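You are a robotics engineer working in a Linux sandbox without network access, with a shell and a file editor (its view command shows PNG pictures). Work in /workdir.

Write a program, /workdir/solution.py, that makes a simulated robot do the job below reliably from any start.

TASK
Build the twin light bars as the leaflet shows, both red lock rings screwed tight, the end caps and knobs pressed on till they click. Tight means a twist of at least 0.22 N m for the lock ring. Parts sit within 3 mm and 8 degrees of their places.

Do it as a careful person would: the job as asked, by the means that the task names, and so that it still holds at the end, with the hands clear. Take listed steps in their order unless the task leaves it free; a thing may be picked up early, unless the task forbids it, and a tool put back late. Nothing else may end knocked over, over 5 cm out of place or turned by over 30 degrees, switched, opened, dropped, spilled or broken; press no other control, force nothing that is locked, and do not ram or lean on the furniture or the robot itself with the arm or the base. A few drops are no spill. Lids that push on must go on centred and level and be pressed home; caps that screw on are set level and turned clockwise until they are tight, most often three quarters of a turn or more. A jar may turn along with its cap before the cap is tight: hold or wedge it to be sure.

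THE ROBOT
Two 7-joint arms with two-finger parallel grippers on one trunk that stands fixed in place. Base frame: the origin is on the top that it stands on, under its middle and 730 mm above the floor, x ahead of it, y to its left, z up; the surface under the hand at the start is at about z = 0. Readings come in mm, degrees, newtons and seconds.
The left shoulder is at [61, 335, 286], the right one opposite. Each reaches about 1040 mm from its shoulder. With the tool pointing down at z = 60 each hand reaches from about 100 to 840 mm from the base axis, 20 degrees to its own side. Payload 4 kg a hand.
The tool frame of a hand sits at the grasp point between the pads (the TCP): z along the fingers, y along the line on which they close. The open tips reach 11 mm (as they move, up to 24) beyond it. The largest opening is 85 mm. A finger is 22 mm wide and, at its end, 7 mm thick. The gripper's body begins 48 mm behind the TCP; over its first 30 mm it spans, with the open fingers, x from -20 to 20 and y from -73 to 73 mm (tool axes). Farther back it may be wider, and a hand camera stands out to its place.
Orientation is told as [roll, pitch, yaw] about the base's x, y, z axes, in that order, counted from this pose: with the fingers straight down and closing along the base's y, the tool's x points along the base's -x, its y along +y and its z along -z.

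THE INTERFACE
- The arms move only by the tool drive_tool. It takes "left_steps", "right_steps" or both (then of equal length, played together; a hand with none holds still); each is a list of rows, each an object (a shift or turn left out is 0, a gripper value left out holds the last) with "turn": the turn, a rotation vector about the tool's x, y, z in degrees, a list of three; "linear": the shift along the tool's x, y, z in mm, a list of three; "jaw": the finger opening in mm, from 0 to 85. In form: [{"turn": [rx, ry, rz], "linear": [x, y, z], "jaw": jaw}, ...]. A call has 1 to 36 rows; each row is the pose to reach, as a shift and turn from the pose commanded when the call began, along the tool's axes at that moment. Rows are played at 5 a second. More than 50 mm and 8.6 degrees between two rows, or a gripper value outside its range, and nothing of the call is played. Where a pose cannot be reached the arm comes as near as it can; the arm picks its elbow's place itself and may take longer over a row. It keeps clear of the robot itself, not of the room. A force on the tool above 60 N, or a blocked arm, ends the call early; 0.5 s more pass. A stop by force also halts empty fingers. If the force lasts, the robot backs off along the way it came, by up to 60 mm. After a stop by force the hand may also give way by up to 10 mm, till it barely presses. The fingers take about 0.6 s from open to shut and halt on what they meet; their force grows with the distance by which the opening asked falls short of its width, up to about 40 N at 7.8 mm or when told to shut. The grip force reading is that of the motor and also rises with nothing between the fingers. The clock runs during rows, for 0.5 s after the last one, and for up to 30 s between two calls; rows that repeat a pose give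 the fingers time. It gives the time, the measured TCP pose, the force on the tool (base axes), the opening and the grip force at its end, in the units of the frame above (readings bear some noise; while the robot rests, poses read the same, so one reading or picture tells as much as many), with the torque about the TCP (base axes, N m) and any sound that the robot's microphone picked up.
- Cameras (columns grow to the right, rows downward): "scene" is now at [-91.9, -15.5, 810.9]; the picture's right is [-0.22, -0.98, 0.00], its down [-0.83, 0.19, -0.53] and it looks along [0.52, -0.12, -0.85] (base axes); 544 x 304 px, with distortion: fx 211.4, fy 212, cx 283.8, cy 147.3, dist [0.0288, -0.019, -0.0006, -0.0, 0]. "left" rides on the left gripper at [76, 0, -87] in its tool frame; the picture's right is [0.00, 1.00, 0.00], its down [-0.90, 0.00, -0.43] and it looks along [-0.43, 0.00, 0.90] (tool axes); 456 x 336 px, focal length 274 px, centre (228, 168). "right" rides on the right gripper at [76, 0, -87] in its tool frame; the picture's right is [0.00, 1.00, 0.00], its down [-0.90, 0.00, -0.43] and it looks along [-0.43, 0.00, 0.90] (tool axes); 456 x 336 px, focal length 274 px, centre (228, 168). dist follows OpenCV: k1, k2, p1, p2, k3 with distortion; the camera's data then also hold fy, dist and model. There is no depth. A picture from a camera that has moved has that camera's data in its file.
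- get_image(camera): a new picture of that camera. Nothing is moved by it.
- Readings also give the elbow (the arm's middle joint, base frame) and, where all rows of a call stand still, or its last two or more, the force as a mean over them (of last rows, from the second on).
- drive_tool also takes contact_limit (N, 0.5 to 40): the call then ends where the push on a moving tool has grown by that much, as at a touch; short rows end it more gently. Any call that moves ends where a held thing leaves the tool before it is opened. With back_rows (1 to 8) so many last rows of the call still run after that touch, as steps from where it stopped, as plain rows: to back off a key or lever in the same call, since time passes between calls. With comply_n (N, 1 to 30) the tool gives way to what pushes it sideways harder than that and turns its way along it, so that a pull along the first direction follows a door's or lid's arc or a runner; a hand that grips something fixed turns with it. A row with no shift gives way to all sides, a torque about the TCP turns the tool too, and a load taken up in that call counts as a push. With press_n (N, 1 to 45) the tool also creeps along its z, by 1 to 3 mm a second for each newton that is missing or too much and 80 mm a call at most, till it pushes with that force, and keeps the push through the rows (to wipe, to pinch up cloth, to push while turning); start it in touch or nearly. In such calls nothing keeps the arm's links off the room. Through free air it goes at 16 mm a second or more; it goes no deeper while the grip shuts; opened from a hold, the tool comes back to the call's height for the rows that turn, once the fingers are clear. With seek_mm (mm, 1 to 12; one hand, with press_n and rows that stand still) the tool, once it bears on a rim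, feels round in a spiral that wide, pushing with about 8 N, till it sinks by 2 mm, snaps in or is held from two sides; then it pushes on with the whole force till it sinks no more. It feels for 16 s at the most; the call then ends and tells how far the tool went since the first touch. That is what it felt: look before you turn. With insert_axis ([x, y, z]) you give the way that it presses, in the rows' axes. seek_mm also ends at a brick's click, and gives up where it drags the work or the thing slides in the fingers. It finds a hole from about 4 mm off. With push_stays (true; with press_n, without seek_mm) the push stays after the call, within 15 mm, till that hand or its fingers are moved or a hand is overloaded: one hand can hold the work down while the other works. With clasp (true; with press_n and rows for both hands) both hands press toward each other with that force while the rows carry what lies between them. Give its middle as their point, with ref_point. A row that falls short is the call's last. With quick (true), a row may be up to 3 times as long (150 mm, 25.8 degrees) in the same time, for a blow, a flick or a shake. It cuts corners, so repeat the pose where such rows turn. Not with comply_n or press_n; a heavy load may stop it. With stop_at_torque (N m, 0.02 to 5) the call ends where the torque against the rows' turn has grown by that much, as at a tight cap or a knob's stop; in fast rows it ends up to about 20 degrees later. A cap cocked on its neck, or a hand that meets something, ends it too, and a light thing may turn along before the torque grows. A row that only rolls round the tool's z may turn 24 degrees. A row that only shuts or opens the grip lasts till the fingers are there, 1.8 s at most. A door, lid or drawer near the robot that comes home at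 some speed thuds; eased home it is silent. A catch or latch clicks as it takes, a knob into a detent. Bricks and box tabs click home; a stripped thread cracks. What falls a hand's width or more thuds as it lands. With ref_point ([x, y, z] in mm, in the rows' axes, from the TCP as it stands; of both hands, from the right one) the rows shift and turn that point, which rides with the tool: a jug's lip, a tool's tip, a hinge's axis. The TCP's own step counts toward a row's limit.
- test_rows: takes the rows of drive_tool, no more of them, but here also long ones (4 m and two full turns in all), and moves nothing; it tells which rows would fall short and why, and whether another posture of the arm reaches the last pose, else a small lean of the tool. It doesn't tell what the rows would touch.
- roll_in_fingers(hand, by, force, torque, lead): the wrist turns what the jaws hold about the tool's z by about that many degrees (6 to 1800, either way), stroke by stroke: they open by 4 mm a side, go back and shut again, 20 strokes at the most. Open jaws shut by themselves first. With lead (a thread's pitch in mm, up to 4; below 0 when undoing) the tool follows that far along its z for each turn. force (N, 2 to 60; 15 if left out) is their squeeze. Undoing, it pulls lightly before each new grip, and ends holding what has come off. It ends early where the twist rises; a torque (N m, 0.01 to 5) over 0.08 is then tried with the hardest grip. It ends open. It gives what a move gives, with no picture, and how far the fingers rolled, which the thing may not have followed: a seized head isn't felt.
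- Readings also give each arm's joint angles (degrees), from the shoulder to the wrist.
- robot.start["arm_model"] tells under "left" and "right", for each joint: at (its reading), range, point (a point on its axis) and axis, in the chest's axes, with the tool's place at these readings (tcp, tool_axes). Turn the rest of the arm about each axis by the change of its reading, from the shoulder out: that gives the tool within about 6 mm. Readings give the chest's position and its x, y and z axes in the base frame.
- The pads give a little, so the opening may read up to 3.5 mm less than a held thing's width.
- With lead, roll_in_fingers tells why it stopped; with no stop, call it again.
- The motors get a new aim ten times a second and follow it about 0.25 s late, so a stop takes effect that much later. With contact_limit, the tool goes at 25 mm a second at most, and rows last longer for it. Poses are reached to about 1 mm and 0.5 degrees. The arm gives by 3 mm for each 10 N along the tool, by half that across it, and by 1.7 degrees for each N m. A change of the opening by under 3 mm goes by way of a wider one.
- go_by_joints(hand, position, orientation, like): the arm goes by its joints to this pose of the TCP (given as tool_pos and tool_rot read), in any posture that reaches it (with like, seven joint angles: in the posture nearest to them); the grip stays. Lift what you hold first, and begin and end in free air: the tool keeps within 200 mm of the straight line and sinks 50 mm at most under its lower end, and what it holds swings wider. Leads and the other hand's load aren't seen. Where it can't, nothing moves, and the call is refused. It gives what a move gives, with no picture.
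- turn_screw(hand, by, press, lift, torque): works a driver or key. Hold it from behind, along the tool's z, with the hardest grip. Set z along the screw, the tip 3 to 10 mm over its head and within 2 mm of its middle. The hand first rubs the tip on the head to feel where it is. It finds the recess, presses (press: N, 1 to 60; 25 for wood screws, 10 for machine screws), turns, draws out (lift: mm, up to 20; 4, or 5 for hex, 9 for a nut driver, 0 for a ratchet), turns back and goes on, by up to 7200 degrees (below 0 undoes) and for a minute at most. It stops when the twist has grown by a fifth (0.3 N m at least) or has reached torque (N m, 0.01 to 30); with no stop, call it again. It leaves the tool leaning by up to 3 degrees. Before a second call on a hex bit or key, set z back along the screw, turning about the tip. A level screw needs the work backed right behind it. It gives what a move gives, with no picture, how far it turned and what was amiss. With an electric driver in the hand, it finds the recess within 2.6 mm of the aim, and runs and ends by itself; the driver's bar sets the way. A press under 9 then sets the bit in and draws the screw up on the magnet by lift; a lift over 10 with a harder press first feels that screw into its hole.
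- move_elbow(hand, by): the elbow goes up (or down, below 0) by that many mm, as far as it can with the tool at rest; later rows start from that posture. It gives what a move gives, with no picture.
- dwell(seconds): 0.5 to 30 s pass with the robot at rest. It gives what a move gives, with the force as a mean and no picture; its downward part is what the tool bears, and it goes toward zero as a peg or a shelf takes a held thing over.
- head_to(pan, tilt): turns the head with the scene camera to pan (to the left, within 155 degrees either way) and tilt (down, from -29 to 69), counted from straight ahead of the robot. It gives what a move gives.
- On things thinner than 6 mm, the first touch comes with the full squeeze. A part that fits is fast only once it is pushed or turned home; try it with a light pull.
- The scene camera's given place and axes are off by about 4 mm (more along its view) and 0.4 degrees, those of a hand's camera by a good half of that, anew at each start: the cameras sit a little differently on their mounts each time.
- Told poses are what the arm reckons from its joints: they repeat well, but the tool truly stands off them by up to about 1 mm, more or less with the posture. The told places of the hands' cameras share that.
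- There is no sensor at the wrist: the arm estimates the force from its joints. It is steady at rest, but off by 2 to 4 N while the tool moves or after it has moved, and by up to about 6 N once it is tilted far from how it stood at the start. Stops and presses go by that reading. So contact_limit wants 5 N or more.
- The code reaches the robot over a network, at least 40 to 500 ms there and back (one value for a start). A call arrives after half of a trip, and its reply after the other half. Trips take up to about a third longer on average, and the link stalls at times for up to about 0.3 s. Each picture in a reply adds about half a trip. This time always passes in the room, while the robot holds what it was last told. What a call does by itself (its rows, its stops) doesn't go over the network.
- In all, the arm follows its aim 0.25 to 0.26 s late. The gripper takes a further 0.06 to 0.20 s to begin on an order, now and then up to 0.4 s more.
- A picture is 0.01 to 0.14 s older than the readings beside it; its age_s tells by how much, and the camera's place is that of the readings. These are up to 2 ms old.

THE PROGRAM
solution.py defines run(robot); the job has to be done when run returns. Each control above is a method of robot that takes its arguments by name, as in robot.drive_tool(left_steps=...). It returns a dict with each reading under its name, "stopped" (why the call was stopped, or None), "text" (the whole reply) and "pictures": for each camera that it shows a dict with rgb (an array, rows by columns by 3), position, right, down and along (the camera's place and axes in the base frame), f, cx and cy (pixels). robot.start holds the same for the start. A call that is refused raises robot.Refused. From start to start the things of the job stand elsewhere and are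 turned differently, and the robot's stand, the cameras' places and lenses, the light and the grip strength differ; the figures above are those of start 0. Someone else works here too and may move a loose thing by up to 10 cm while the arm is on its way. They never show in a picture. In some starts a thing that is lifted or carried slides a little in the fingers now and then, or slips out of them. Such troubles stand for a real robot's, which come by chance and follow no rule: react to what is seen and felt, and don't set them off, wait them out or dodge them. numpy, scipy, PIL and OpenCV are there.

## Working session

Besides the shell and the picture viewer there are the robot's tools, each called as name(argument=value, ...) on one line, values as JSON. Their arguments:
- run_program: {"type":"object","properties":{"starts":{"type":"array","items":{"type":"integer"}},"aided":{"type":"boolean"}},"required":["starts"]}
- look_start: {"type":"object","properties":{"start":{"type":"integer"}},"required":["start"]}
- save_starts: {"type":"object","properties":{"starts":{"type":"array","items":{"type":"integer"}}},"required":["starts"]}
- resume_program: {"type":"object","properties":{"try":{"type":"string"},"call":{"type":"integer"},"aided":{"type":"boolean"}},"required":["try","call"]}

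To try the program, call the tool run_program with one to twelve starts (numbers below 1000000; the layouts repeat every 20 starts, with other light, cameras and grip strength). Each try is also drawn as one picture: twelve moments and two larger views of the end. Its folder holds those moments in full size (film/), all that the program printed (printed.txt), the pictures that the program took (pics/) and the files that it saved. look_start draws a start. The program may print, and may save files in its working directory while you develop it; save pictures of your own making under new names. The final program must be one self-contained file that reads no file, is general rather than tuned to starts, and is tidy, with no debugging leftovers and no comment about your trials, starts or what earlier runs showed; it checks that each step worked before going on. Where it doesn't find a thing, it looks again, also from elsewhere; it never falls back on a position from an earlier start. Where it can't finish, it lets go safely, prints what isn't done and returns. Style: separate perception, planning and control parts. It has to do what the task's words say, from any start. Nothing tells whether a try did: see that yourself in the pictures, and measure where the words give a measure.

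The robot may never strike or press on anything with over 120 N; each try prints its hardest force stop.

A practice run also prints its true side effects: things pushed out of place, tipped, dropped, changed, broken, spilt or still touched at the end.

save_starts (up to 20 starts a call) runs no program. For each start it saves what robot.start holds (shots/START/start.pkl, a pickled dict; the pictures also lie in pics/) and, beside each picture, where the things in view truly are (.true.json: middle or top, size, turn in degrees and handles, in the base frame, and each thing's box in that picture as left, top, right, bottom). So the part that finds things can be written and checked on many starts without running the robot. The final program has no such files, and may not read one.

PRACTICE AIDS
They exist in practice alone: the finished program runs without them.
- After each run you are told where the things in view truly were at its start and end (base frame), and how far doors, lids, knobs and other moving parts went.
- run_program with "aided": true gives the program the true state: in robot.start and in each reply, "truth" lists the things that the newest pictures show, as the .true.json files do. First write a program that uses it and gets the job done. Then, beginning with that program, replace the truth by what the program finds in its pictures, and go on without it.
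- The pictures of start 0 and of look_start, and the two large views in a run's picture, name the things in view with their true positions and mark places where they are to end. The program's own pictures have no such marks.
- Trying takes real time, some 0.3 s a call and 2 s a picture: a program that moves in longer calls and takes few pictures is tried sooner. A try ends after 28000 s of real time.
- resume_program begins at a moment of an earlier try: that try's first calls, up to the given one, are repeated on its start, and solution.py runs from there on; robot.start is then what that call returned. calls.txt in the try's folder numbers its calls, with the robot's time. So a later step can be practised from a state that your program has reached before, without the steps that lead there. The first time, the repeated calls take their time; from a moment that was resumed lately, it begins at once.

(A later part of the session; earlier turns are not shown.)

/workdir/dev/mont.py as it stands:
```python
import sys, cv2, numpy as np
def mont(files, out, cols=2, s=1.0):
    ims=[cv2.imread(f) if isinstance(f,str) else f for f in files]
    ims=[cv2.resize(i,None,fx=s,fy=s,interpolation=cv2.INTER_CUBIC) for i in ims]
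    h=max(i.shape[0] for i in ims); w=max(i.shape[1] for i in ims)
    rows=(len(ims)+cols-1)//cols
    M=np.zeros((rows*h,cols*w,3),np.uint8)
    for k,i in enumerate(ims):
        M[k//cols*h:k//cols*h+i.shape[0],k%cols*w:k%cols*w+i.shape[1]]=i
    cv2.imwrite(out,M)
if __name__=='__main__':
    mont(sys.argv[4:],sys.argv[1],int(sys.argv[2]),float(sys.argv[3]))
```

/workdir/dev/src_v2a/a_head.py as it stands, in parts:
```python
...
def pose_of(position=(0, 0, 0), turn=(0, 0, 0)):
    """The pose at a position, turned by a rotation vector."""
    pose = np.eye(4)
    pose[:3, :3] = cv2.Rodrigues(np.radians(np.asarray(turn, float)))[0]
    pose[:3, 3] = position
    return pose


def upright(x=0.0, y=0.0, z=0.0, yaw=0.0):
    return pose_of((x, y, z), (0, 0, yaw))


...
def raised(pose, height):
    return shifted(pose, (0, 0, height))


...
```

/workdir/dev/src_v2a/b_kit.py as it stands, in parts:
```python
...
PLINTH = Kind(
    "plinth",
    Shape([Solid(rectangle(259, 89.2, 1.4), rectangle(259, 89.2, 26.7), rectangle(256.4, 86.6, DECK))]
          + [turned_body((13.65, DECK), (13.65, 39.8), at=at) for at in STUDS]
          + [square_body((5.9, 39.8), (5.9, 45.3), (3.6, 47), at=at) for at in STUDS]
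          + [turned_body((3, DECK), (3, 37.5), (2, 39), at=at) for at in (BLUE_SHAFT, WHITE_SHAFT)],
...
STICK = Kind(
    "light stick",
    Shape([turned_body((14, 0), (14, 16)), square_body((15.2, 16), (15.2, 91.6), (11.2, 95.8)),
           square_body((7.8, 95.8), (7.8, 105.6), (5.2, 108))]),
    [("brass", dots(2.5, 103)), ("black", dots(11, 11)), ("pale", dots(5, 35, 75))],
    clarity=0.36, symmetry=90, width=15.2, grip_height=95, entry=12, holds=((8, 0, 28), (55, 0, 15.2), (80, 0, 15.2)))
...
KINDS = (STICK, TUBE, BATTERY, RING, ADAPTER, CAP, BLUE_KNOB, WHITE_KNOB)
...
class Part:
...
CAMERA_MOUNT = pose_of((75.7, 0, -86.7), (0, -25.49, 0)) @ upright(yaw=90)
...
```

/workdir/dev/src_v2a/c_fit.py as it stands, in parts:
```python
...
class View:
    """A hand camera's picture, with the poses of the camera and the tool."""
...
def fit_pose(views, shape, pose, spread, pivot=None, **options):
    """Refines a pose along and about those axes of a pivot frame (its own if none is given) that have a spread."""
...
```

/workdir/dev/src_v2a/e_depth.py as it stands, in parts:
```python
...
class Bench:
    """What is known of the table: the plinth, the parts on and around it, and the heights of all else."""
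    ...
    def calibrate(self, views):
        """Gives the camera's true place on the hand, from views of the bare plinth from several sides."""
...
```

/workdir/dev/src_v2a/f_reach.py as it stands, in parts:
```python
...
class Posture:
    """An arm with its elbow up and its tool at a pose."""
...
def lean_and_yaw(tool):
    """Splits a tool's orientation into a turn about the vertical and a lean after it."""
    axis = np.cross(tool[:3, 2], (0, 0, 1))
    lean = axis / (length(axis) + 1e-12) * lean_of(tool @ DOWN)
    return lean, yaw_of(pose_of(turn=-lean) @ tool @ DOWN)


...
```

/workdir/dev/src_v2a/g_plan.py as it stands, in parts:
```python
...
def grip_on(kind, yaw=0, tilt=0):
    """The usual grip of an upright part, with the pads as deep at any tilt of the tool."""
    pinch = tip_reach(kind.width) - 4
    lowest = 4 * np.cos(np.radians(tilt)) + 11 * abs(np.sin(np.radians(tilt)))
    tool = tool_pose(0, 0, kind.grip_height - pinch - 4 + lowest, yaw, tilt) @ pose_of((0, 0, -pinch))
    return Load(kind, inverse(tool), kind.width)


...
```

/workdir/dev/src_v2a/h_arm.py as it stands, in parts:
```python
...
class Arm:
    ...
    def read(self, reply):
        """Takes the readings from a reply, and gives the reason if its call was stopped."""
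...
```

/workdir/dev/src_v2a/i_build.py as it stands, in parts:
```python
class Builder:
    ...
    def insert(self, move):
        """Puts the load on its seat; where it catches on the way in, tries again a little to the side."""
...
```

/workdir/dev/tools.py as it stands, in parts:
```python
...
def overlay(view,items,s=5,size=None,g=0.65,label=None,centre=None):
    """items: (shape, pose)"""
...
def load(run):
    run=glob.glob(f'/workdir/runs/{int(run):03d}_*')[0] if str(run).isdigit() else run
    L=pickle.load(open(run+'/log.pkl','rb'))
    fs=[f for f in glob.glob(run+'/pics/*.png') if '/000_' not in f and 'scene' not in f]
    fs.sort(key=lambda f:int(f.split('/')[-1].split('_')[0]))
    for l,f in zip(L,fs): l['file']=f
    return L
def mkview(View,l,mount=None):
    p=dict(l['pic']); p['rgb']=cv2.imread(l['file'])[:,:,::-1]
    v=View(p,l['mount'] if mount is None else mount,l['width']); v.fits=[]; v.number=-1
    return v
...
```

View /tmp/a.png

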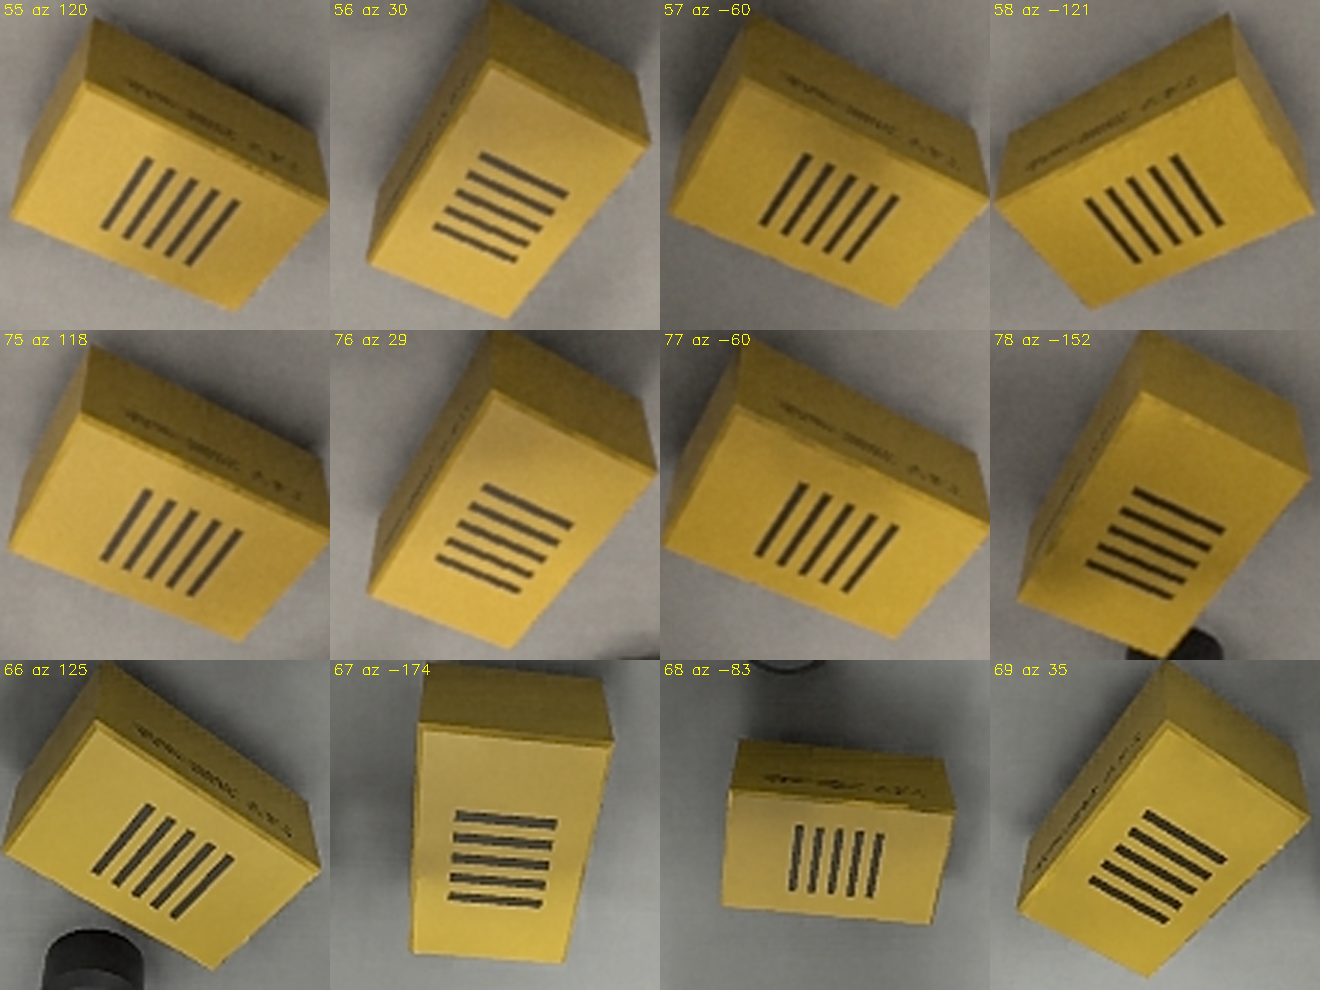

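```bash
cd /workdir; cmp solution.py runs/026_start215/solution.py && echo same; cat runs/026_start215/printed.txt; awk '{printf "%s:%s:%s ", $1,$2,substr($4,1,3)}' runs/026_start215/calls.txt | fold -w 4000 | head -3 | cut -c1-4000 | sed 's/dri/d/g; s/get/I/g' 
```

```text
same
Setback: the battery pack slipped out of the fingers.
Setback: stopped in row 4 (right hand): the force on the tool changed by as much as was asked; the commanded pose now lies on the row's line, as far along as the tool got.
Setback: the light stick slipped out of the fingers.
The twin light bars are built.
1:4.2:d 2:6.1:go_ 3:10.3:d 4:14.6:go_ 5:17.3:d 6:17.4:I 7:19.1:d 8:19.2:I 9:21.0:d 10:21.1:I 11:23.6:d 12:23.7:I 13:25.4:d 14:25.5:I 15:27.4:d 16:27.5:I 17:30.6:d 18:30.7:I 19:32.3:d 20:32.5:I 21:34.1:d 22:34.2:I 23:36.9:d 24:37.0:I 25:38.7:d 26:38.8:I 27:40.5:d 28:40.6:I 29:42.9:d 30:43.0:I 31:44.6:d 32:44.7:I 33:46.4:d 34:46.5:I 35:48.8:d 36:48.9:I 37:50.6:d 38:50.7:I 39:52.4:d 40:52.5:I 41:56.1:d 42:56.3:I 43:57.9:d 44:58.0:I 45:59.7:d 46:59.8:I 47:64.3:d 48:66.9:d 49:67.0:I 50:68.7:d 51:68.8:I 52:70.5:d 53:70.6:I 54:73.1:d 55:73.2:I 56:74.9:d 57:75.0:I 58:76.9:d 59:77.0:I 60:80.1:d 61:80.2:I 62:81.9:d 63:82.0:I 64:83.7:d 65:83.8:I 66:86.5:d 67:86.6:I 68:88.2:d 69:88.3:I 70:90.0:d 71:90.1:I 72:92.4:d 73:92.5:I 74:94.2:d 75:94.3:I 76:96.0:d 77:96.1:I 78:98.4:d 79:98.5:I 80:100.2:d 81:100.3:I 82:102.1:d 83:102.2:I 84:105.9:d 85:106.0:I 86:107.7:d 87:107.8:I 88:109.5:d 89:109.6:I 90:117.8:d 91:123.3:d 92:123.4:I 93:126.9:d 94:127.0:I 95:130.5:d 96:130.6:I 97:133.6:d 98:133.8:I 99:140.0:d 100:142.6:go_ 101:147.6:d 102:147.8:I 103:151.2:d 104:151.3:I 105:154.8:d 106:154.9:I 107:158.0:d 108:158.1:I 109:179.5:d 110:182.2:go_ 111:187.0:d 112:187.1:I 113:187.3:I 114:187.6:tes 115:192.6:d 116:192.7:I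 117:193.8:d 118:196.6:d 119:196.7:I 120:198.5:d 121:201.1:d 122:202.3:d 123:204.9:d 124:209.6:d 125:213.2:go_ 126:215.8:d 127:215.9:I 128:218.8:d 129:218.9:I 130:222.0:d 131:222.1:I 132:224.8:d 133:224.9:I 134:227.3:d 135:227.4:I 136:229.7:d 137:229.8:I 138:233.3:d 139:233.4:I 140:237.9:d 141:240.9:d 142:241.0:I 143:243.9:d 144:244.0:I 145:247.1:d 146:247.2:I 147:249.8:d 148:249.9:I 149:252.4:d 150:252.5:I 151:254.8:d 152:254.9:I 153:258.4:d 154:258.5:I 155:263.4:d 156:270.3:d 157:270.4:I 158:278.9:d 159:279.1:I 160:283.3:d 161:283.4:I 162:288.1:d 163:288.2:I 164:291.9:d 165:292.0:I 166:297.7:d 167:297.8:I 168:298.0:I 169:298.2:tes 170:302.8:d 171:302.9:I 172:304.0:d 173:306.8:d 174:306.9:I 175:308.7:d 176:316.1:d 177:316.2:I 178:317.7:d 179:319.1:d 180:319.2:I 181:320.3:d 182:324.3:d 183:325.5:d 184:327.4:d 185:327.4:I 186:333.8:d 187:333.9:tes 188:339.3:d 189:339.4:I 190:340.5:d 191:343.3:d 192:343.4:I 193:344.5:d 194:347.9:d 195:348.0:I 196:349.5:d 197:350.9:d 198:351.0:I 199:352.1:d 200:355.3:d 201:356.3:d 202:358.1:d 203:358.2:I 204:358.4:tes 205:362.8:d 206:362.9:I 207:364.0:d 208:366.8:d 209:366.9:I 210:368.2:d 211:371.0:d 212:371.1:I 213:372.7:d 214:374.1:d 215:374.2:I 216:375.2:d 217:378.3:d 218:379.5:d 219:381.3:d 220:381.4:I 221:381.7:tes 222:386.7:d 223:386.8:I 224:387.9:d 225:390.7:d 226:390.8:I 227:392.1:d 228:395.3:d 229:395.4:I 230:397.0:d 231:398.4:d 232:398.5:I 233:399.6:d 234:402.1:d 235:403.3:d 236:405.1:d 237:405.2:I 238:405.4:tes 239:411.1:d 240:411.2:I 241:412.3:d 242:415.1:d 243:415.2:I 244:416.5:d 245:420.7:d 246:420.8:I 247:422.4:d 248:423.8:d 249:423.9:I 250:424.9:d 251:427.8:d 252:428.9:d 253:430.8:d 254:430.9:I 255:431.1:tes 256:436.2:d 257:436.3:I 258:437.3:d 259:440.1:d 260:440.2:I 261:441.5:d 262:444.4:d 263:444.5:I 264:446.1:d 265:447.5:d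 266:447.6:I 267:448.6:d 268:453.9:d 269:454.9:d 270:456.7:d 271:458.1:d 272:458.2:I 273:461.2:d 274:527.5:rol 275:554.5:rol 276:556.2:d 277:556.4:I 278:561.1:d 279:563.7:go_ 280:563.8:tes 281:569.2:d 282:569.3:I 283:570.4:d 284:573.2:d 285:573.3:I 286:574.4:d 287:578.6:d 288:578.7:I 289:580.3:d 290:581.7:d 291:581.8:I 292:582.9:d 293:588.1:d 294:589.3:d 295:591.1:d 296:592.5:d 297:592.6:I 298:595.7:d 299:661.7:rol 300
:688.8:rol 301:690.6:d 302:690.7:I 303:691.0:tes 304:691.1:tes 305:695.5:d 306:695.6:I 307:696.7:d 308:699.5:d 309:699.6:I 310:700.9:d 311:703.6:d 312:703.7:I 313:705.3:d 314:706.7:d 315:706.8:I 316:707.9:d 317:711.6:d 318:712.7:d 319:714.5:d 320:714.6:I 321:714.8:tes 322:718.6:d 323:718.8:I 324:719.8:d 325:722.6:d 326:722.7:I 327:724.0:d 328:726.9:d 329:727.0:I 330:728.7:d 331:730.2:d 332:732.4:d 333:732.5:I 334:733.6:d 335:737.4:d 336:738.6:d 337:740.4:d 338:745.7:d 339:745.8:I 340:750.1:d 341:750.2:I 342:754.5:d 343:754.6:I 344:757.9:d 345:758.0:I 346:763.2:d 347:768.3:go_ 348:772.1:d 349:772.2:I 350:775.1:d 351:775.3:I 352:778.4:d 353:778.5:I 354:781.2:d 355:781.3:I 356:783.8:d 357:783.9:I 358:786.2:d 359:786.3:I 360:789.7:d 361:789.9:I 362:794.3:d 363:797.7:d 364:797.9:I 365:800.7:d 366:800.8:I 367:803.9:d 368:804.0:I 369:806.7:d 370:806.8:I 371:809.3:d 372:809.4:I 373:811.6:d 374:811.8:I 375:815.2:d 376:815.3:I 377:821.2:d 378:821.3:tes 379:825.9:d 380:826.0:I 381:827.1:d 382:829.9:d 383:830.0:I 384:831.4:d 385:833.8:d 386:833.9:I 387:835.7:d 388:837.1:d 389:837.2:I 390:838.3:d 391:841.8:d 392:843.1:d 393:845.0:d 394:845.1:I 395:845.3:tes 396:849.4:d 397:849.5:I 398:850.5:d 399:853.4:d 400:853.5:I 401:855.2:d 402:858.5:d 403:858.6:I 404:860.4:d 405:861.8:d 406:861.9:I 407:862.9:d 408:870.8:d 409:872.1:d 410:873.3:d 411:875.1:d 412:875.2:I 413:875.4:tes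 414:879.3:d 415:879.4:I 416:880.4:d 417:883.2:d 418:883.4:I 419:884.6:d 420:888.1:d 421:888.2:I 422:889.9:d 423:891.3:d 424:891.4:I 425:892.5:d 426:900.3:d 427:901.5:d 428:903.0:d 429:904.8:d 430:904.9:I 431:909.8:d 432:909.9:tes 433:917.7:d 434:917.8:I 435:918.9:d 436:921.7:d 437:921.9:I 438:923.1:d 439:927.1:d 440:927.3:I 441:929.1:d 442:930.6:d 443:930.7:I 444:931.8:d 445:935.3:d 446:936.5:d 447:938.3:d 448:938.4:I 449:942.7:d 450:944.7:go_ 451:944.9:tes 452:952.9:d 453:954.1:d 454:954.2:I 455:955.3:d 456:958.1:d 457:958.2:I 458:959.5:d 459:961.8:d 460:962.8:d 461:965.4:d 462:972.2:d 463:975.5:d 464:975.6:I 465:978.5:d 466:978.6:I 467:981.6:d 468:981.8:I 469:984.4:d 470:984.5:I 471:987.0:d 472:987.1:I 473:989.4:d 474:989.5:I 475:993.0:d 476:993.1:I 477:997.5:d 478:1000.8:d 479:1000.9:I 480:1003.8:d 481:1003.9:I 482:1006.9:d 483:1007.0:I 484:1009.7:d 485:1009.8:I 486:1012.3:d 487:1012.4:I 488:1014.7:d 489:1014.8:I 490:1018.3:d 491:1018.4:I 492:1024.3:d 493:1029.6:d 494:1029.7:I 495:1038.5:d 496:1038.6:I 497:1040.9:d 498:1041.0:I 499:1045.7:d 500:1045.8:I 501:1049.8:d 502:1050.0:I 503:1059.3:d 504:1060.3:d 505:1060.4:tes 506:1069.2:d 507:1070.6:d 508:1070.7:I 509:1071.8:d 510:1074.6:d 511:1074.7:I 512:1075.8:d 513:1080.1:d 514:1080.2:I 515:1082.2:d 516:1083.5:d 517:1083.7:I 518:1084.7:d 519:1088.0:d 520:1089.2:d 521:1091.0:d 522:1091.1:I 523:1096.1:d 524:1096.2:tes 525:1104.7:d 526:1106.1:d 527:1106.2:I 528:1107.3:d 529:1110.1:d 530:1110.2:I 531:1111.5:d 532:1116.1:d 533:1116.2:I 534:1118.2:d 535:1119.6:d 536:1119.7:I 537:1120.8:d 538:1128.9:d 539:1130.1:d 540:1131.9:d 541:1132.0:I 542:1132.5:tes 543:1138.5:d 544:1138.6:I 545:1139.7:d 546:1142.5:d 547:1142.6:I 548:1143.9:d 549:1148.5:d 550:1148.6:I 551:1150.8:d 552:1152.2:d 553:1152.4:I 554:1153.5:d 555:1161.8:d 556:1162.8:d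 557:1164.6:d 558:1164.7:I 559:1165.0:tes 560:1170.0:d 561:1170.1:I 562:1171.2:d 563:1174.0:d 564:1174.2:I 565:1175.4:d 566:1179.9:d 567:1180.0:I 568:1182.4:d 569:1183.8:d 570:1183.9:I 571:1185.0:d 572:1188.5:d 573:1189.7:d 574:1191.5:d 575:1191.7:I 576:1191.9:tes 577:1197.0:d 578:1197.1:
I 579:1198.2:d 580:1201.0:d 581:1201.1:I 582:1202.4:d 583:1206.4:d 584:1206.5:I 585:1208.9:d 586:1210.3:d 587:1210.4:I 588:1211.5:d 589:1215.1:d 590:1216.1:d 591:1217.9:d 592:1218.0:I 593:1219.5:d 594:1225.0:d 
```

```bash
cd /workdir/dev; grep -n "symmetry\|label\|BATTERY" src/*.py; cat ed.py; cat src/z_dev.py
```

```text
src/b_kit.py:10:    symmetry: int = 0  # the turn about z after which it is the same; 0 where it is round
src/b_kit.py:55:    clarity=0.2, symmetry=360)
src/b_kit.py:56:BATTERY = Kind(
src/b_kit.py:61:    clarity=0.55, symmetry=360, width=36, grip_height=41, entry=16,
src/b_kit.py:73:    clarity=0.4, symmetry=90, width=20.8, grip_height=28.5, entry=7, holds=((3, 0, 25.8),))
src/b_kit.py:84:    clarity=0.36, symmetry=90, width=15.2, grip_height=95, entry=12, holds=((8, 0, 28), (55, 0, 15.2), (80, 0, 15.2)))
src/b_kit.py:95:KINDS = (STICK, TUBE, BATTERY, RING, ADAPTER, CAP, BLUE_KNOB, WHITE_KNOB)
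src/b_kit.py:131:SEATS = [Part(BATTERY, upright(*WELL, 12.3)),
src/d_find.py:64:    period = min(part.kind.symmetry if part.stands else 360, play)
src/d_find.py:85:    rolls = (0, 90) if kind.symmetry == 360 else (0,)
src/d_find.py:103:    landmarks = carry(poses, kind.shape.corners if kind.symmetry == 360 else box([0], [0], (-kind.extent, kind.extent)))
src/d_find.py:147:def shows_label(view, battery):
src/d_find.py:152:    note("label", round((np.minimum(above, below) - profile).max(), 2))  #DEV
src/e_depth.py:83:        heaps, _ = ndimage.label(cv2.morphologyEx(np.uint8(self.clutter > 0), cv2.MORPH_CLOSE, disc(40)))
src/e_depth.py:165:        if part.kind is BATTERY:
src/g_plan.py:60:    by_ends = product([0], (90, -90), range(0, kind.symmetry or 1, 90))
src/g_plan.py:81:    return pose @ spins(kind.symmetry or 10)
src/g_plan.py:117:    poses = part.pose @ spins(kind.symmetry if kind.symmetry and part.stands or kind is BATTERY else 15)
src/g_plan.py:182:        yaws = {ADAPTER: range(0, 90, 15), BATTERY: (0, 180)}.get(kind, (0,))
src/g_plan.py:290:    def label_lookout(self, battery):
src/i_build.py:127:    def read_label(self, battery):
src/i_build.py:129:        side, lookout, battery.pose = self.planner.label_lookout(battery)
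src/i_build.py:133:        if not shows_label(self.arm.look(), battery.pose):
src/i_build.py:145:            if part.kind is seat.kind is BATTERY and part.stands:
src/i_build.py:146:                self.read_label(part)
src/z_dev.py:9:TAGS=dict(look_around='survey',calibrate='calib',inspect='close',read_label='label',approach='above',pick='at',put_down='aside',line_up='hover',come_over='come',advance='seat',check_all='final')
def sub(f,a,b):
    f='/workdir/dev/src/'+f; s=open(f).read(); assert s.count(a)==1,(f,a,s.count(a)); open(f,'w').write(s.replace(a,b))


import pickle, time
LOG=[]
import io
NOTES=io.StringIO()
np.set_printoptions(precision=1,suppress=True,linewidth=200)
import sys
TAGS=dict(look_around='survey',calibrate='calib',inspect='close',read_label='label',approach='above',pick='at',put_down='aside',line_up='hover',come_over='come',advance='seat',check_all='final')
def record(arm,reply,view):
    f=sys._getframe()
    while f and f.f_code.co_name not in TAGS: f=f.f_back
    tag=TAGS[f.f_code.co_name] if f else ''
    if tag=='hover' and 'place' in f.f_locals: tag='over'
    p=dict(reply['pictures'][arm.side]); p['rgb']=None
    view.number=len(LOG); view.fits=[]
    LOG.append(dict(tag=tag,side=arm.side,pic=p,mount=arm.mount,width=arm.opening,truth=reply.get('truth'),fits=view.fits))
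def dump(): open('notes.txt','w').write(NOTES.getvalue()); pickle.dump(LOG,open('log.pkl','wb'))
def note(*a): print('   ',len(LOG)-1,*[('%.1f'%x if isinstance(x,float) and abs(x)>1 and x!=round(x,2) else ' '.join(map(str,x)) if isinstance(x,tuple) else x) for x in a],file=NOTES,flush=True)
_run=run
def run(robot):
    try: _run(robot)
    finally: dump()
```

```bash
cd /workdir/dev; cat > /tmp/c215.py <<'E'
import sys,json; sys.path.insert(0,'/workdir/dev')
from tools import *
exec(open('/workdir/dev/env.py').read())
R='/workdir/runs/026_start215/pics/'
ims=[]
for n in (312,315,320,326,329,333,386,389,394):
    f=glob.glob(R+f'{n}_*.png')[0]; j=json.load(open(f[:-4]+'.json')); j['rgb']=cv2.imread(f)[:,:,::-1]
    v=View(j,CAMERA_MOUNT,15); side=f.split('_')[-1][:-4]
    P=Posture(side,v.tool)
    print(n,side,v.tool[:3,3],lean_and_yaw(v.tool),'span %.0f bend %.0f roll %.0f twist %.0f lead %.0f'%(P.span,P.bend,P.roll,P.twist,P.lead))
    ims.append(overlay(v,[],1,None,label=str(n)))
mont(ims,'/tmp/a.png',3)
E
python3 /tmp/c215.py
```

```text
Traceback (most recent call last):
  File "/tmp/c215.py", line 7, in <module>
    f=glob.glob(R+f'{n}_*.png')[0]; j=json.load(open(f[:-4]+'.json')); j['rgb']=cv2.imread(f)[:,:,::-1]
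      ~~~~~~~~~~~~~~~~~~~~~~~~~^^^
IndexError: list index out of range
```

View /tmp/a.png

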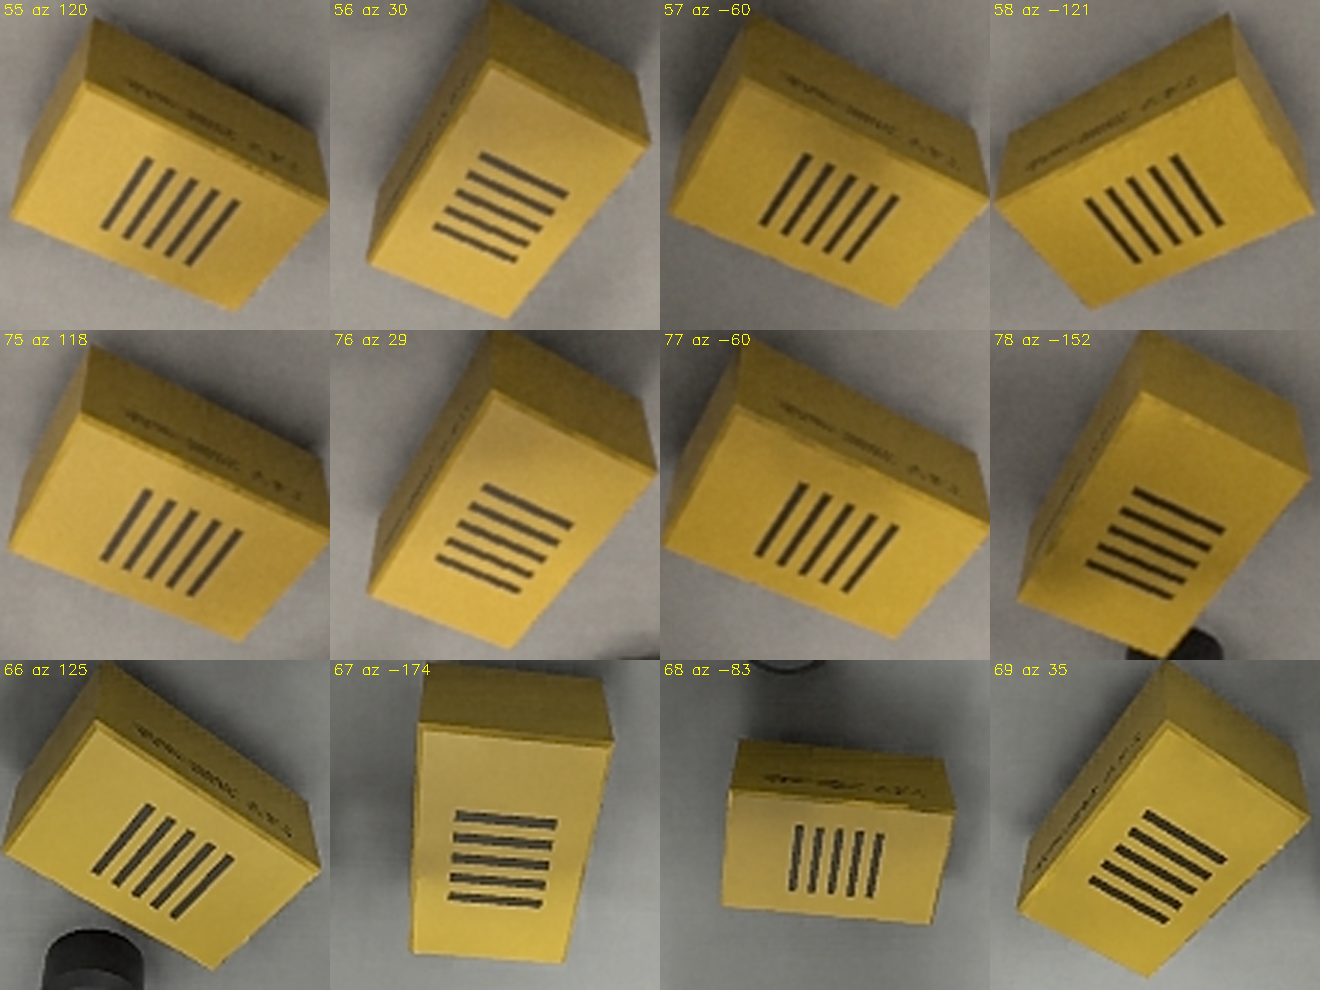

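```bash
cd /workdir/dev; ls ../runs/026_start215/pics | grep png | sed 's/.png//; s/_left/L/; s/_right/R/' | tr '\n' ' ' | cut -c1-1400; grep -c get_image ../runs/026_start215/calls.txt
cat > bycall.py <<'E'
import json,glob,cv2
def pics(run):
    R=glob.glob('/workdir/runs/'+run)[0]
    calls=[int(l.split()[0]) for l in open(R+'/calls.txt') if 'get_image' in l]
    fs=sorted((f for f in glob.glob(R+'/pics/*.png') if '/000_' not in f and 'scene' not in f),key=lambda f:int(f.split('/')[-1].split('_')[0]))
    return dict(zip(calls,fs))
def pic(f):
    j=json.load(open(f[:-4]+'.json')); j['rgb']=cv2.imread(f)[:,:,::-1]; return j
E
sed -i "s|^R=.*|from bycall import *; F=pics('026_start215')|; s|^    f=glob.*|    f=F[n]; j=pic(f)|" /tmp/c215.py; python3 /tmp/c215.py
```

```text
000L 000R 000_scene 008L 010L 013L 015L 017L 020L 022L 024L 027L 029L 032L 034L 036L 039L 041L 043L 046L 048L 051L 053L 055L 059R 061R 064R 066R 068R 071R 073R 075R 078R 080R 083R 085R 087R 090R 092R 094R 097R 099R 102R 104R 106R 110R 113R 115R 118R 123L 126L 128L 130L 135R 136R 140R 143R 153L 155L 157L 159L 162L 164L 166L 170R 172R 174R 176R 178R 181R 183R 187R 189R 191R 194R 196R 198R 199R 202R 206R 209R 212R 218R 223L 226L 229L 232L 238L 241L 244L 247L 250L 256L 259L 262L 265L 269L 274L 277L 280L 284L 287L 292L 295L 298L 302L 305L 311L 318L 323R 326R 329R 332R 339R 345R 349R 353R 356R 359R 364R 367R 370R 373R 377R 384R 386R 388R 390R 394L 397L 399L 401L 403L 405L 407L 410R 412R 414R 416R 418R 420R 423R 427R 430R 433R 436R 441R 444R 447R 451R 454R 460R 463R 466R 469R 472R 479R 483L 486L 489L 492L 497L 504R 507R 514L 516L 518L 520L 522L 524L 526L 529R 532R 534R 536R 538R 540R 542R 545R 547R 549R 551R 553R 560R 563R 566R 569R 574R 579L 582L 586L 589L 594L 597L 600L 603L 606L 611L 614L 617L 621L 624L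 629L 632L 635L 638L 641L 646L 
205
312 right [306.37 119.45 181.15] (array([ 0.05,  0.59, -0.  ]), np.float64(-174.2462520179243)) span 553 bend 63 roll -55 twist -0 lead 234
315 right [330.74 119.69 165.66] (array([-0.37, -0.09,  0.  ]), np.float64(-173.75985036111774)) span 559 bend 62 roll -53 twist 0 lead 249
320 right [330.18 119.41 198.87] (array([ 0., -0.,  0.]), np.float64(-173.74250222465318)) span 568 bend 66 roll -53 twist 0 lead 235
326 right [ 402.55 -156.36   94.3 ] (array([ 0., -0.,  0.]), np.float64(170.27757516609023)) span 400 bend 36 roll -36 twist -0 lead 197
329 right [325.29 -71.66 180.59] (array([-0.19,  0.26,  0.  ]), np.float64(-174.136266503134)) span 424 bend 51 roll -38 twist -0 lead 127
333 right [ 355.69 -184.72  133.8 ] (array([-0.19, -0.38,  0.  ]), np.float64(-150.19071568461447)) span 364 bend 39 roll 3 twist 0 lead 129
386 right [325.42 -71.61 181.32] (array([ 0.,  0., -0.]), np.float64(-174.01917140831904)) span 423 bend 51 roll -38 twist -0 lead 125
389 right [349.29 -69.49 166.41] (array([ 0.03, -0.2 ,  0.  ]), np.float64(-174.43425385904095)) span 432 bend 49 roll -37 twist 0 lead 149
394 right [348.18 -69.56 199.09] (array([ 0.02, -0.11,  0.  ]), np.float64(-173.91124904233632)) span 447 bend 55 roll -36 twist 0 lead 128
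```

View /tmp/a.png

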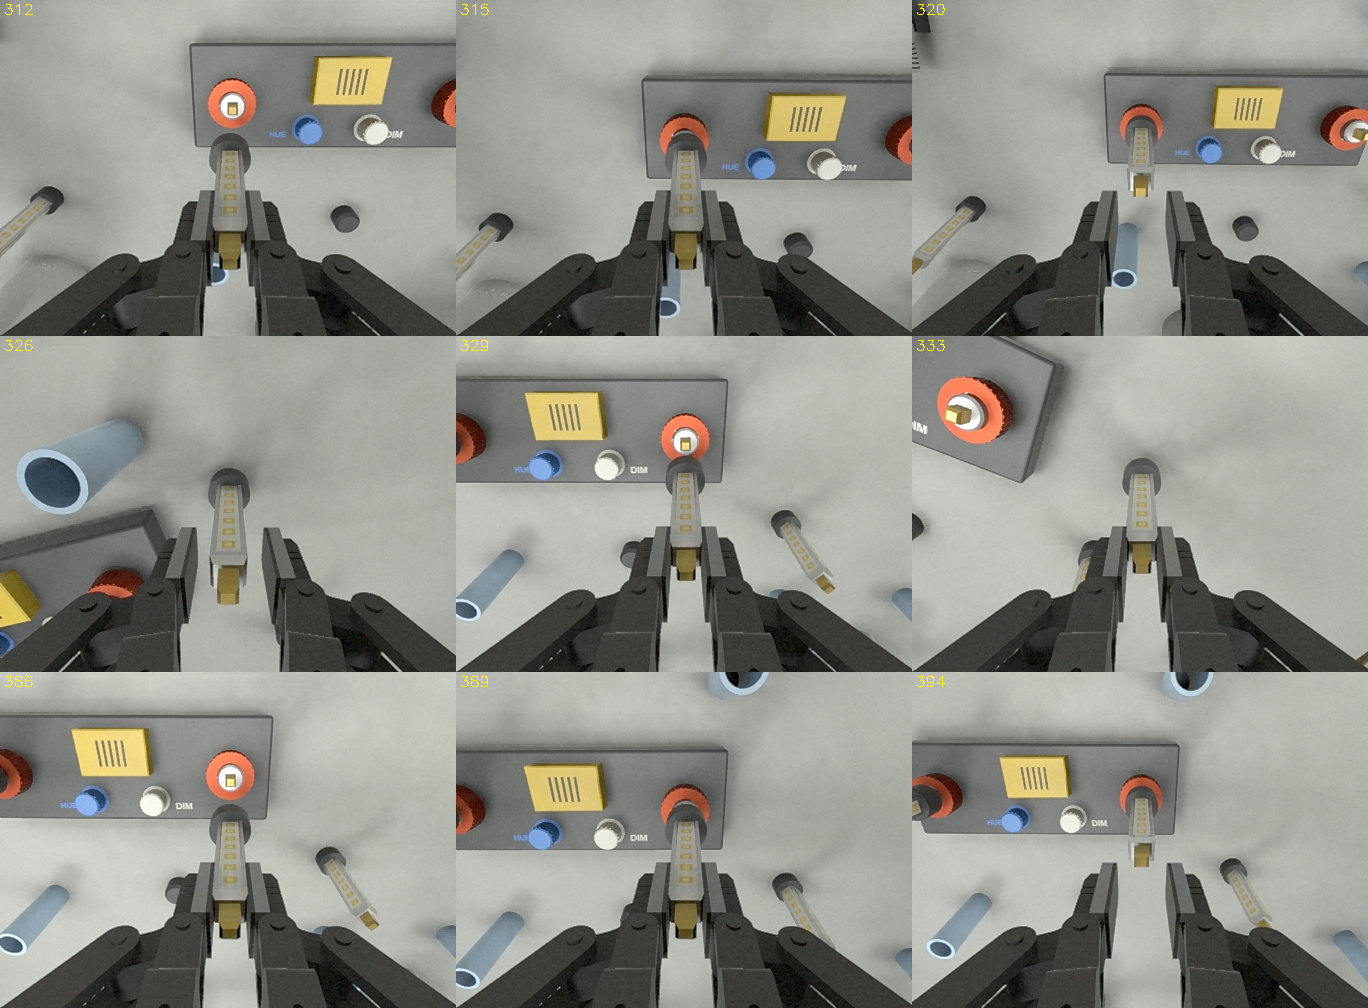

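```bash
cd /workdir/dev; cat env.py; grep -n "def follow_load" -A14 src/d_find.py; grep -n "fits" src/*.py | grep DEV
cat > /tmp/sl.py <<'E'
import sys,json; sys.path.insert(0,'/workdir/dev')
from tools import *
from bycall import *
exec(open('/workdir/dev/env.py').read())
K={k.name:k for k in KINDS}
SH=(-9,-6,-3,0,3,6,9)
def prof(v,kind,pose):
    pads=v.tool@pose_of((0,0,15))
    return np.array([fit_pose([v],kind.shape,raised(pose,-s),(1,0,0.3,0,0.2,0),pads).support for s in SH]), np.array([fit_pose([v],kind.shape,raised(pose,-s),(1,0,0.3,0,0.2,0),pads).pose[2,3]-pose[2,3] for s in SH])
F=pics('026_start215')
for n in (312,315,329,333,386,389):
    v=View(pic(F[n]),CAMERA_MOUNT,15); v.fits=[]; v.number=-1
    print(n,*prof(v,STICK,v.tool@grip_on(STICK).pose))
res={}
for run in sorted(glob.glob('/workdir/runs/025_*')):
    L=load(run)
    for i,l in enumerate(L):
        if l['tag'] in('hover','over') and l['fits']:
            n,p=l['fits'][0]
            if n not in K: continue
            v=mkview(View,l); a,z=prof(v,K[n],p)
            res.setdefault(n,[]).append(a/a[3])
for n,a in res.items(): print(n,len(a),np.max(a,0),np.mean(a,0))
E
python3 /tmp/sl.py
```

```text
from tools import *
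import time,resource
for f in sorted(glob.glob('/workdir/dev/src/[a-g]*.py')): exec(open(f).read())
def note(*a): pass
def rss(): return resource.getrusage(resource.RUSAGE_SELF).ru_maxrss//1024
K={k.name:k for k in (PLINTH,BATTERY,WHITE_KNOB,BLUE_KNOB,ADAPTER,RING,STICK,TUBE,CAP)}
def runs(*pats): return sorted(sum([glob.glob('/workdir/runs/'+a) for a in pats],[]))
def mkbench(s):
    L=load(runs(s)[0]); L=L[:max(i for i,l in enumerate(L) if l['tag']=='calib')+1]
    b=Bench()
    V=[mkview(View,l) for l in L if l['tag'] in('survey','stereo')]; b.find_plinth([V[k::3] for k in range(3)])
    m={side:b.calibrate([mkview(View,l) for l in L if l['tag']=='calib' and l['side']==side]) for side in SIDES}
    V=[mkview(View,l,m[l['side']]) for l in L if l['tag'] in('survey','stereo')]
    b.take_stock(V[::3]); b.map_clutter([V[k::3] for k in range(3)])
    return b,V
def rest(kind,x,y,yaw,turn):
    p=upright(yaw=yaw)@pose_of(turn=turn)@pose_of(-kind.middle)
    return shifted(p,(x,y,-carry(p,kind.shape.corners)[:,2].min()))
def desc(m):
    if not m.side: return 'NONE'
    return f"{m.side} c{m.cost:.1f} w{m.load.width:.0f} leanG {lean_of(m.grasp@DOWN):.0f} tipG {tip_height(m.grasp,m.load.width):.1f} leanR {lean_of(m.release@DOWN):.0f} ends {lean_of(m.release@m.load.pose):.0f} at {np.round((m.release@m.load.pose)[:3,3])}"
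156:def follow_load(view, load):
157-    """Refines the pose of a part between the pads, and tells whether it still sits as it was gripped."""
158-    pads = view.tool @ pose_of((0, 0, 15))
159-    fit = fit_pose([view], load.kind.shape, view.tool @ load.pose, (1, 0, 0.3, 0, 0.2, 0), pads)
160-    note("held", (inverse(view.tool) @ fit.pose - load.pose)[[0, 2], 3], round(fit.support, 2))  #DEV
161-    view.fits.append((load.kind.name, fit.pose))  #DEV
162-    if fit.support < 0.75 * load.kind.clarity:
163-        return False
164-    load.pose = inverse(view.tool) @ fit.pose
165-    return True
src/d_find.py:161:    view.fits.append((load.kind.name, fit.pose))  #DEV
src/e_depth.py:194:                for view in views: view.fits.append((kind.name, part.pose))  #DEV
src/e_depth.py:210:        view.fits.append((part.kind.name, fit.pose))  #DEV
src/e_depth.py:220:        view.fits.append(("plinth", fit.pose))  #DEV
src/e_depth.py:234:        view.fits += [(p.kind.name, fit.pose @ p.pose) for p in self.below(seat)[-2:]]  #DEV
src/e_depth.py:243:        view.fits.append((kind.name, best.pose))  #DEV
312 [0.14 0.12 0.15 0.24 0.23 0.26 0.24] [ 9.03  5.95  3.   -0.27 -2.86 -5.94 -9.04]
315 [0.13 0.1  0.19 0.26 0.24 0.26 0.23] [ 9.04  5.97  2.94 -0.26 -2.84 -5.91 -9.02]
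329 [0.11 0.11 0.16 0.16 0.21 0.18 0.17] [ 9.    5.96  3.04 -0.09 -3.01 -5.97 -9.02]
333 [0.09 0.11 0.12 0.15 0.19 0.12 0.11] [ 9.    5.96  2.99  0.04 -2.96 -6.01 -9.04]
386 [0.13 0.12 0.13 0.15 0.25 0.25 0.23] [ 9.15  6.    2.97 -0.06 -2.99 -6.06 -9.07]
389 [0.13 0.12 0.14 0.18 0.25 0.26 0.22] [ 9.16  5.97  2.96 -0.03 -2.97 -6.05 -9.07]
battery pack 16 [0.46 0.41 0.72 1.   0.58 0.62 0.53] [0.38 0.37 0.49 1.   0.53 0.45 0.38]
white knob 16 [0.16 0.51 0.9  1.   0.79 0.53 0.29] [0.08 0.1  0.73 1.   0.6  0.25 0.13]
blue knob 20 [0.15 0.32 1.01 1.   0.86 0.52 0.13] [0.05 0.05 0.72 1.   0.61 0.16 0.04]
foot adapter 32 [0.65 0.63 0.9  1.   1.06 0.85 0.62] [0.45 0.4  0.78 1.   0.92 0.45 0.39]
lock ring 32 [0.43 0.62 0.83 1.   0.77 0.59 0.36] [0.14 0.26 0.68 1.   0.65 0.43 0.22]
light stick 64 [0.71 0.84 0.91 1.   1.04 0.92 0.74] [0.54 0.69 0.81 1.   0.92 0.76 0.58]
diffuser tube 64 [0.46 0.65 0.78 1.   0.93 0.68 0.59] [0.27 0.4  0.46 1.   0.5  0.48 0.39]
end cap 32 [0.42 0.51 0.82 1.   0.97 0.7  0.52] [0.05 0.22 0.55 1.   0.69 0.37 0.19]
```

```bash
cd /workdir/dev; cat > /tmp/sl2.py <<'E'
import sys,json; sys.path.insert(0,'/workdir/dev')
from bycall import *
exec(open('/workdir/dev/env.py').read())
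SH=(-9,-6,-3,0,3,6,9)
def mk(f,m=CAMERA_MOUNT,w=85):
    v=View(pic(f),m,w); v.fits=[]; v.number=-1; return v
def prof(v,kind,pose):
    pads=v.tool@pose_of((0,0,15))
    return np.array([fit_pose([v],kind.shape,raised(pose,-s),(1,0,0.3,0,0.2,0),pads).support for s in SH])
F=pics('026_start215'); fs=list(F.values())
b=Bench(); b.plinth=Part(PLINTH,upright(340,27,0,-84)); m=b.calibrate([mk(f) for f in fs[42:46]])
for n in (312,315,329,333,386,389):
    v=mk(F[n],m,15); print(n,prof(v,STICK,v.tool@grip_on(STICK).pose))
E
python3 /tmp/sl2.py
for s in 208 211; do awk '{printf "%s%s ", $1,substr($4,1,3)}' ../runs/026_start$s/calls.txt | sed 's/[0-9]*dri /d/g; s/get//g' | cut -c650-1500; echo; done
```

```text
312 [0.39 0.5  0.6  0.73 0.65 0.47 0.36]
315 [0.4  0.49 0.59 0.72 0.61 0.43 0.34]
329 [0.21 0.25 0.25 0.27 0.3  0.39 0.43]
333 [0.19 0.22 0.26 0.26 0.34 0.42 0.44]
386 [0.37 0.49 0.58 0.69 0.61 0.49 0.34]
389 [0.38 0.48 0.56 0.68 0.59 0.46 0.39]
90 d292 d294 d296 d298 d300 d302 d304 d306 d308 dd311 d313 d315 d317 d319 d321 d323 d325tes d327 328tes d330 dd333 dd336 dd339 dddd344 d346tes d348 dd351 dd354 dd357 dddd362 d364tes d366 dd369 dd372 dd375 dddd380 381tes d383 dd386 dd389 dd392 dddd397 d399tes dd402 dd405 dd408 dd411 dddd416 d418tes d420 dd423 dd426 dd429 ddddd435 436tes d438 dd441 dd444 dd447 dddd452 d454tes dd457 dd460 dd463 dd466 dddd471 472tes d474 dd477 dd480 dd483 dddd488 dd

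 dd288 dd291 dddd296 297tes d299 dd302 dd305 dd308 dddd313 314tes d316 dd319 dd322 dd325 dddd330 d332tes dd335 dd338 dd341 d343 ddddd349 d351 d353 d355 d357 d359 d361 d363 d365 d367 d369 dd372 d374 d376 d378 d380 d382 d384 d386tes d388 dd391 dd394 dd397 ddddd403 d405tes dd408 dd411 dd414 dd417 dddd422 d424tes d426 dd429 dd432 dd435 dddd440 441tes d443 dd446 dd449 dd452 dddd457 d459tes dd462 dd465 dd468 dd471 dddd476 477tes d479 dd482 dd485 dd488 dddd493 d495tes dd498 dd501 dd504 dd507 dddd512 dd
```

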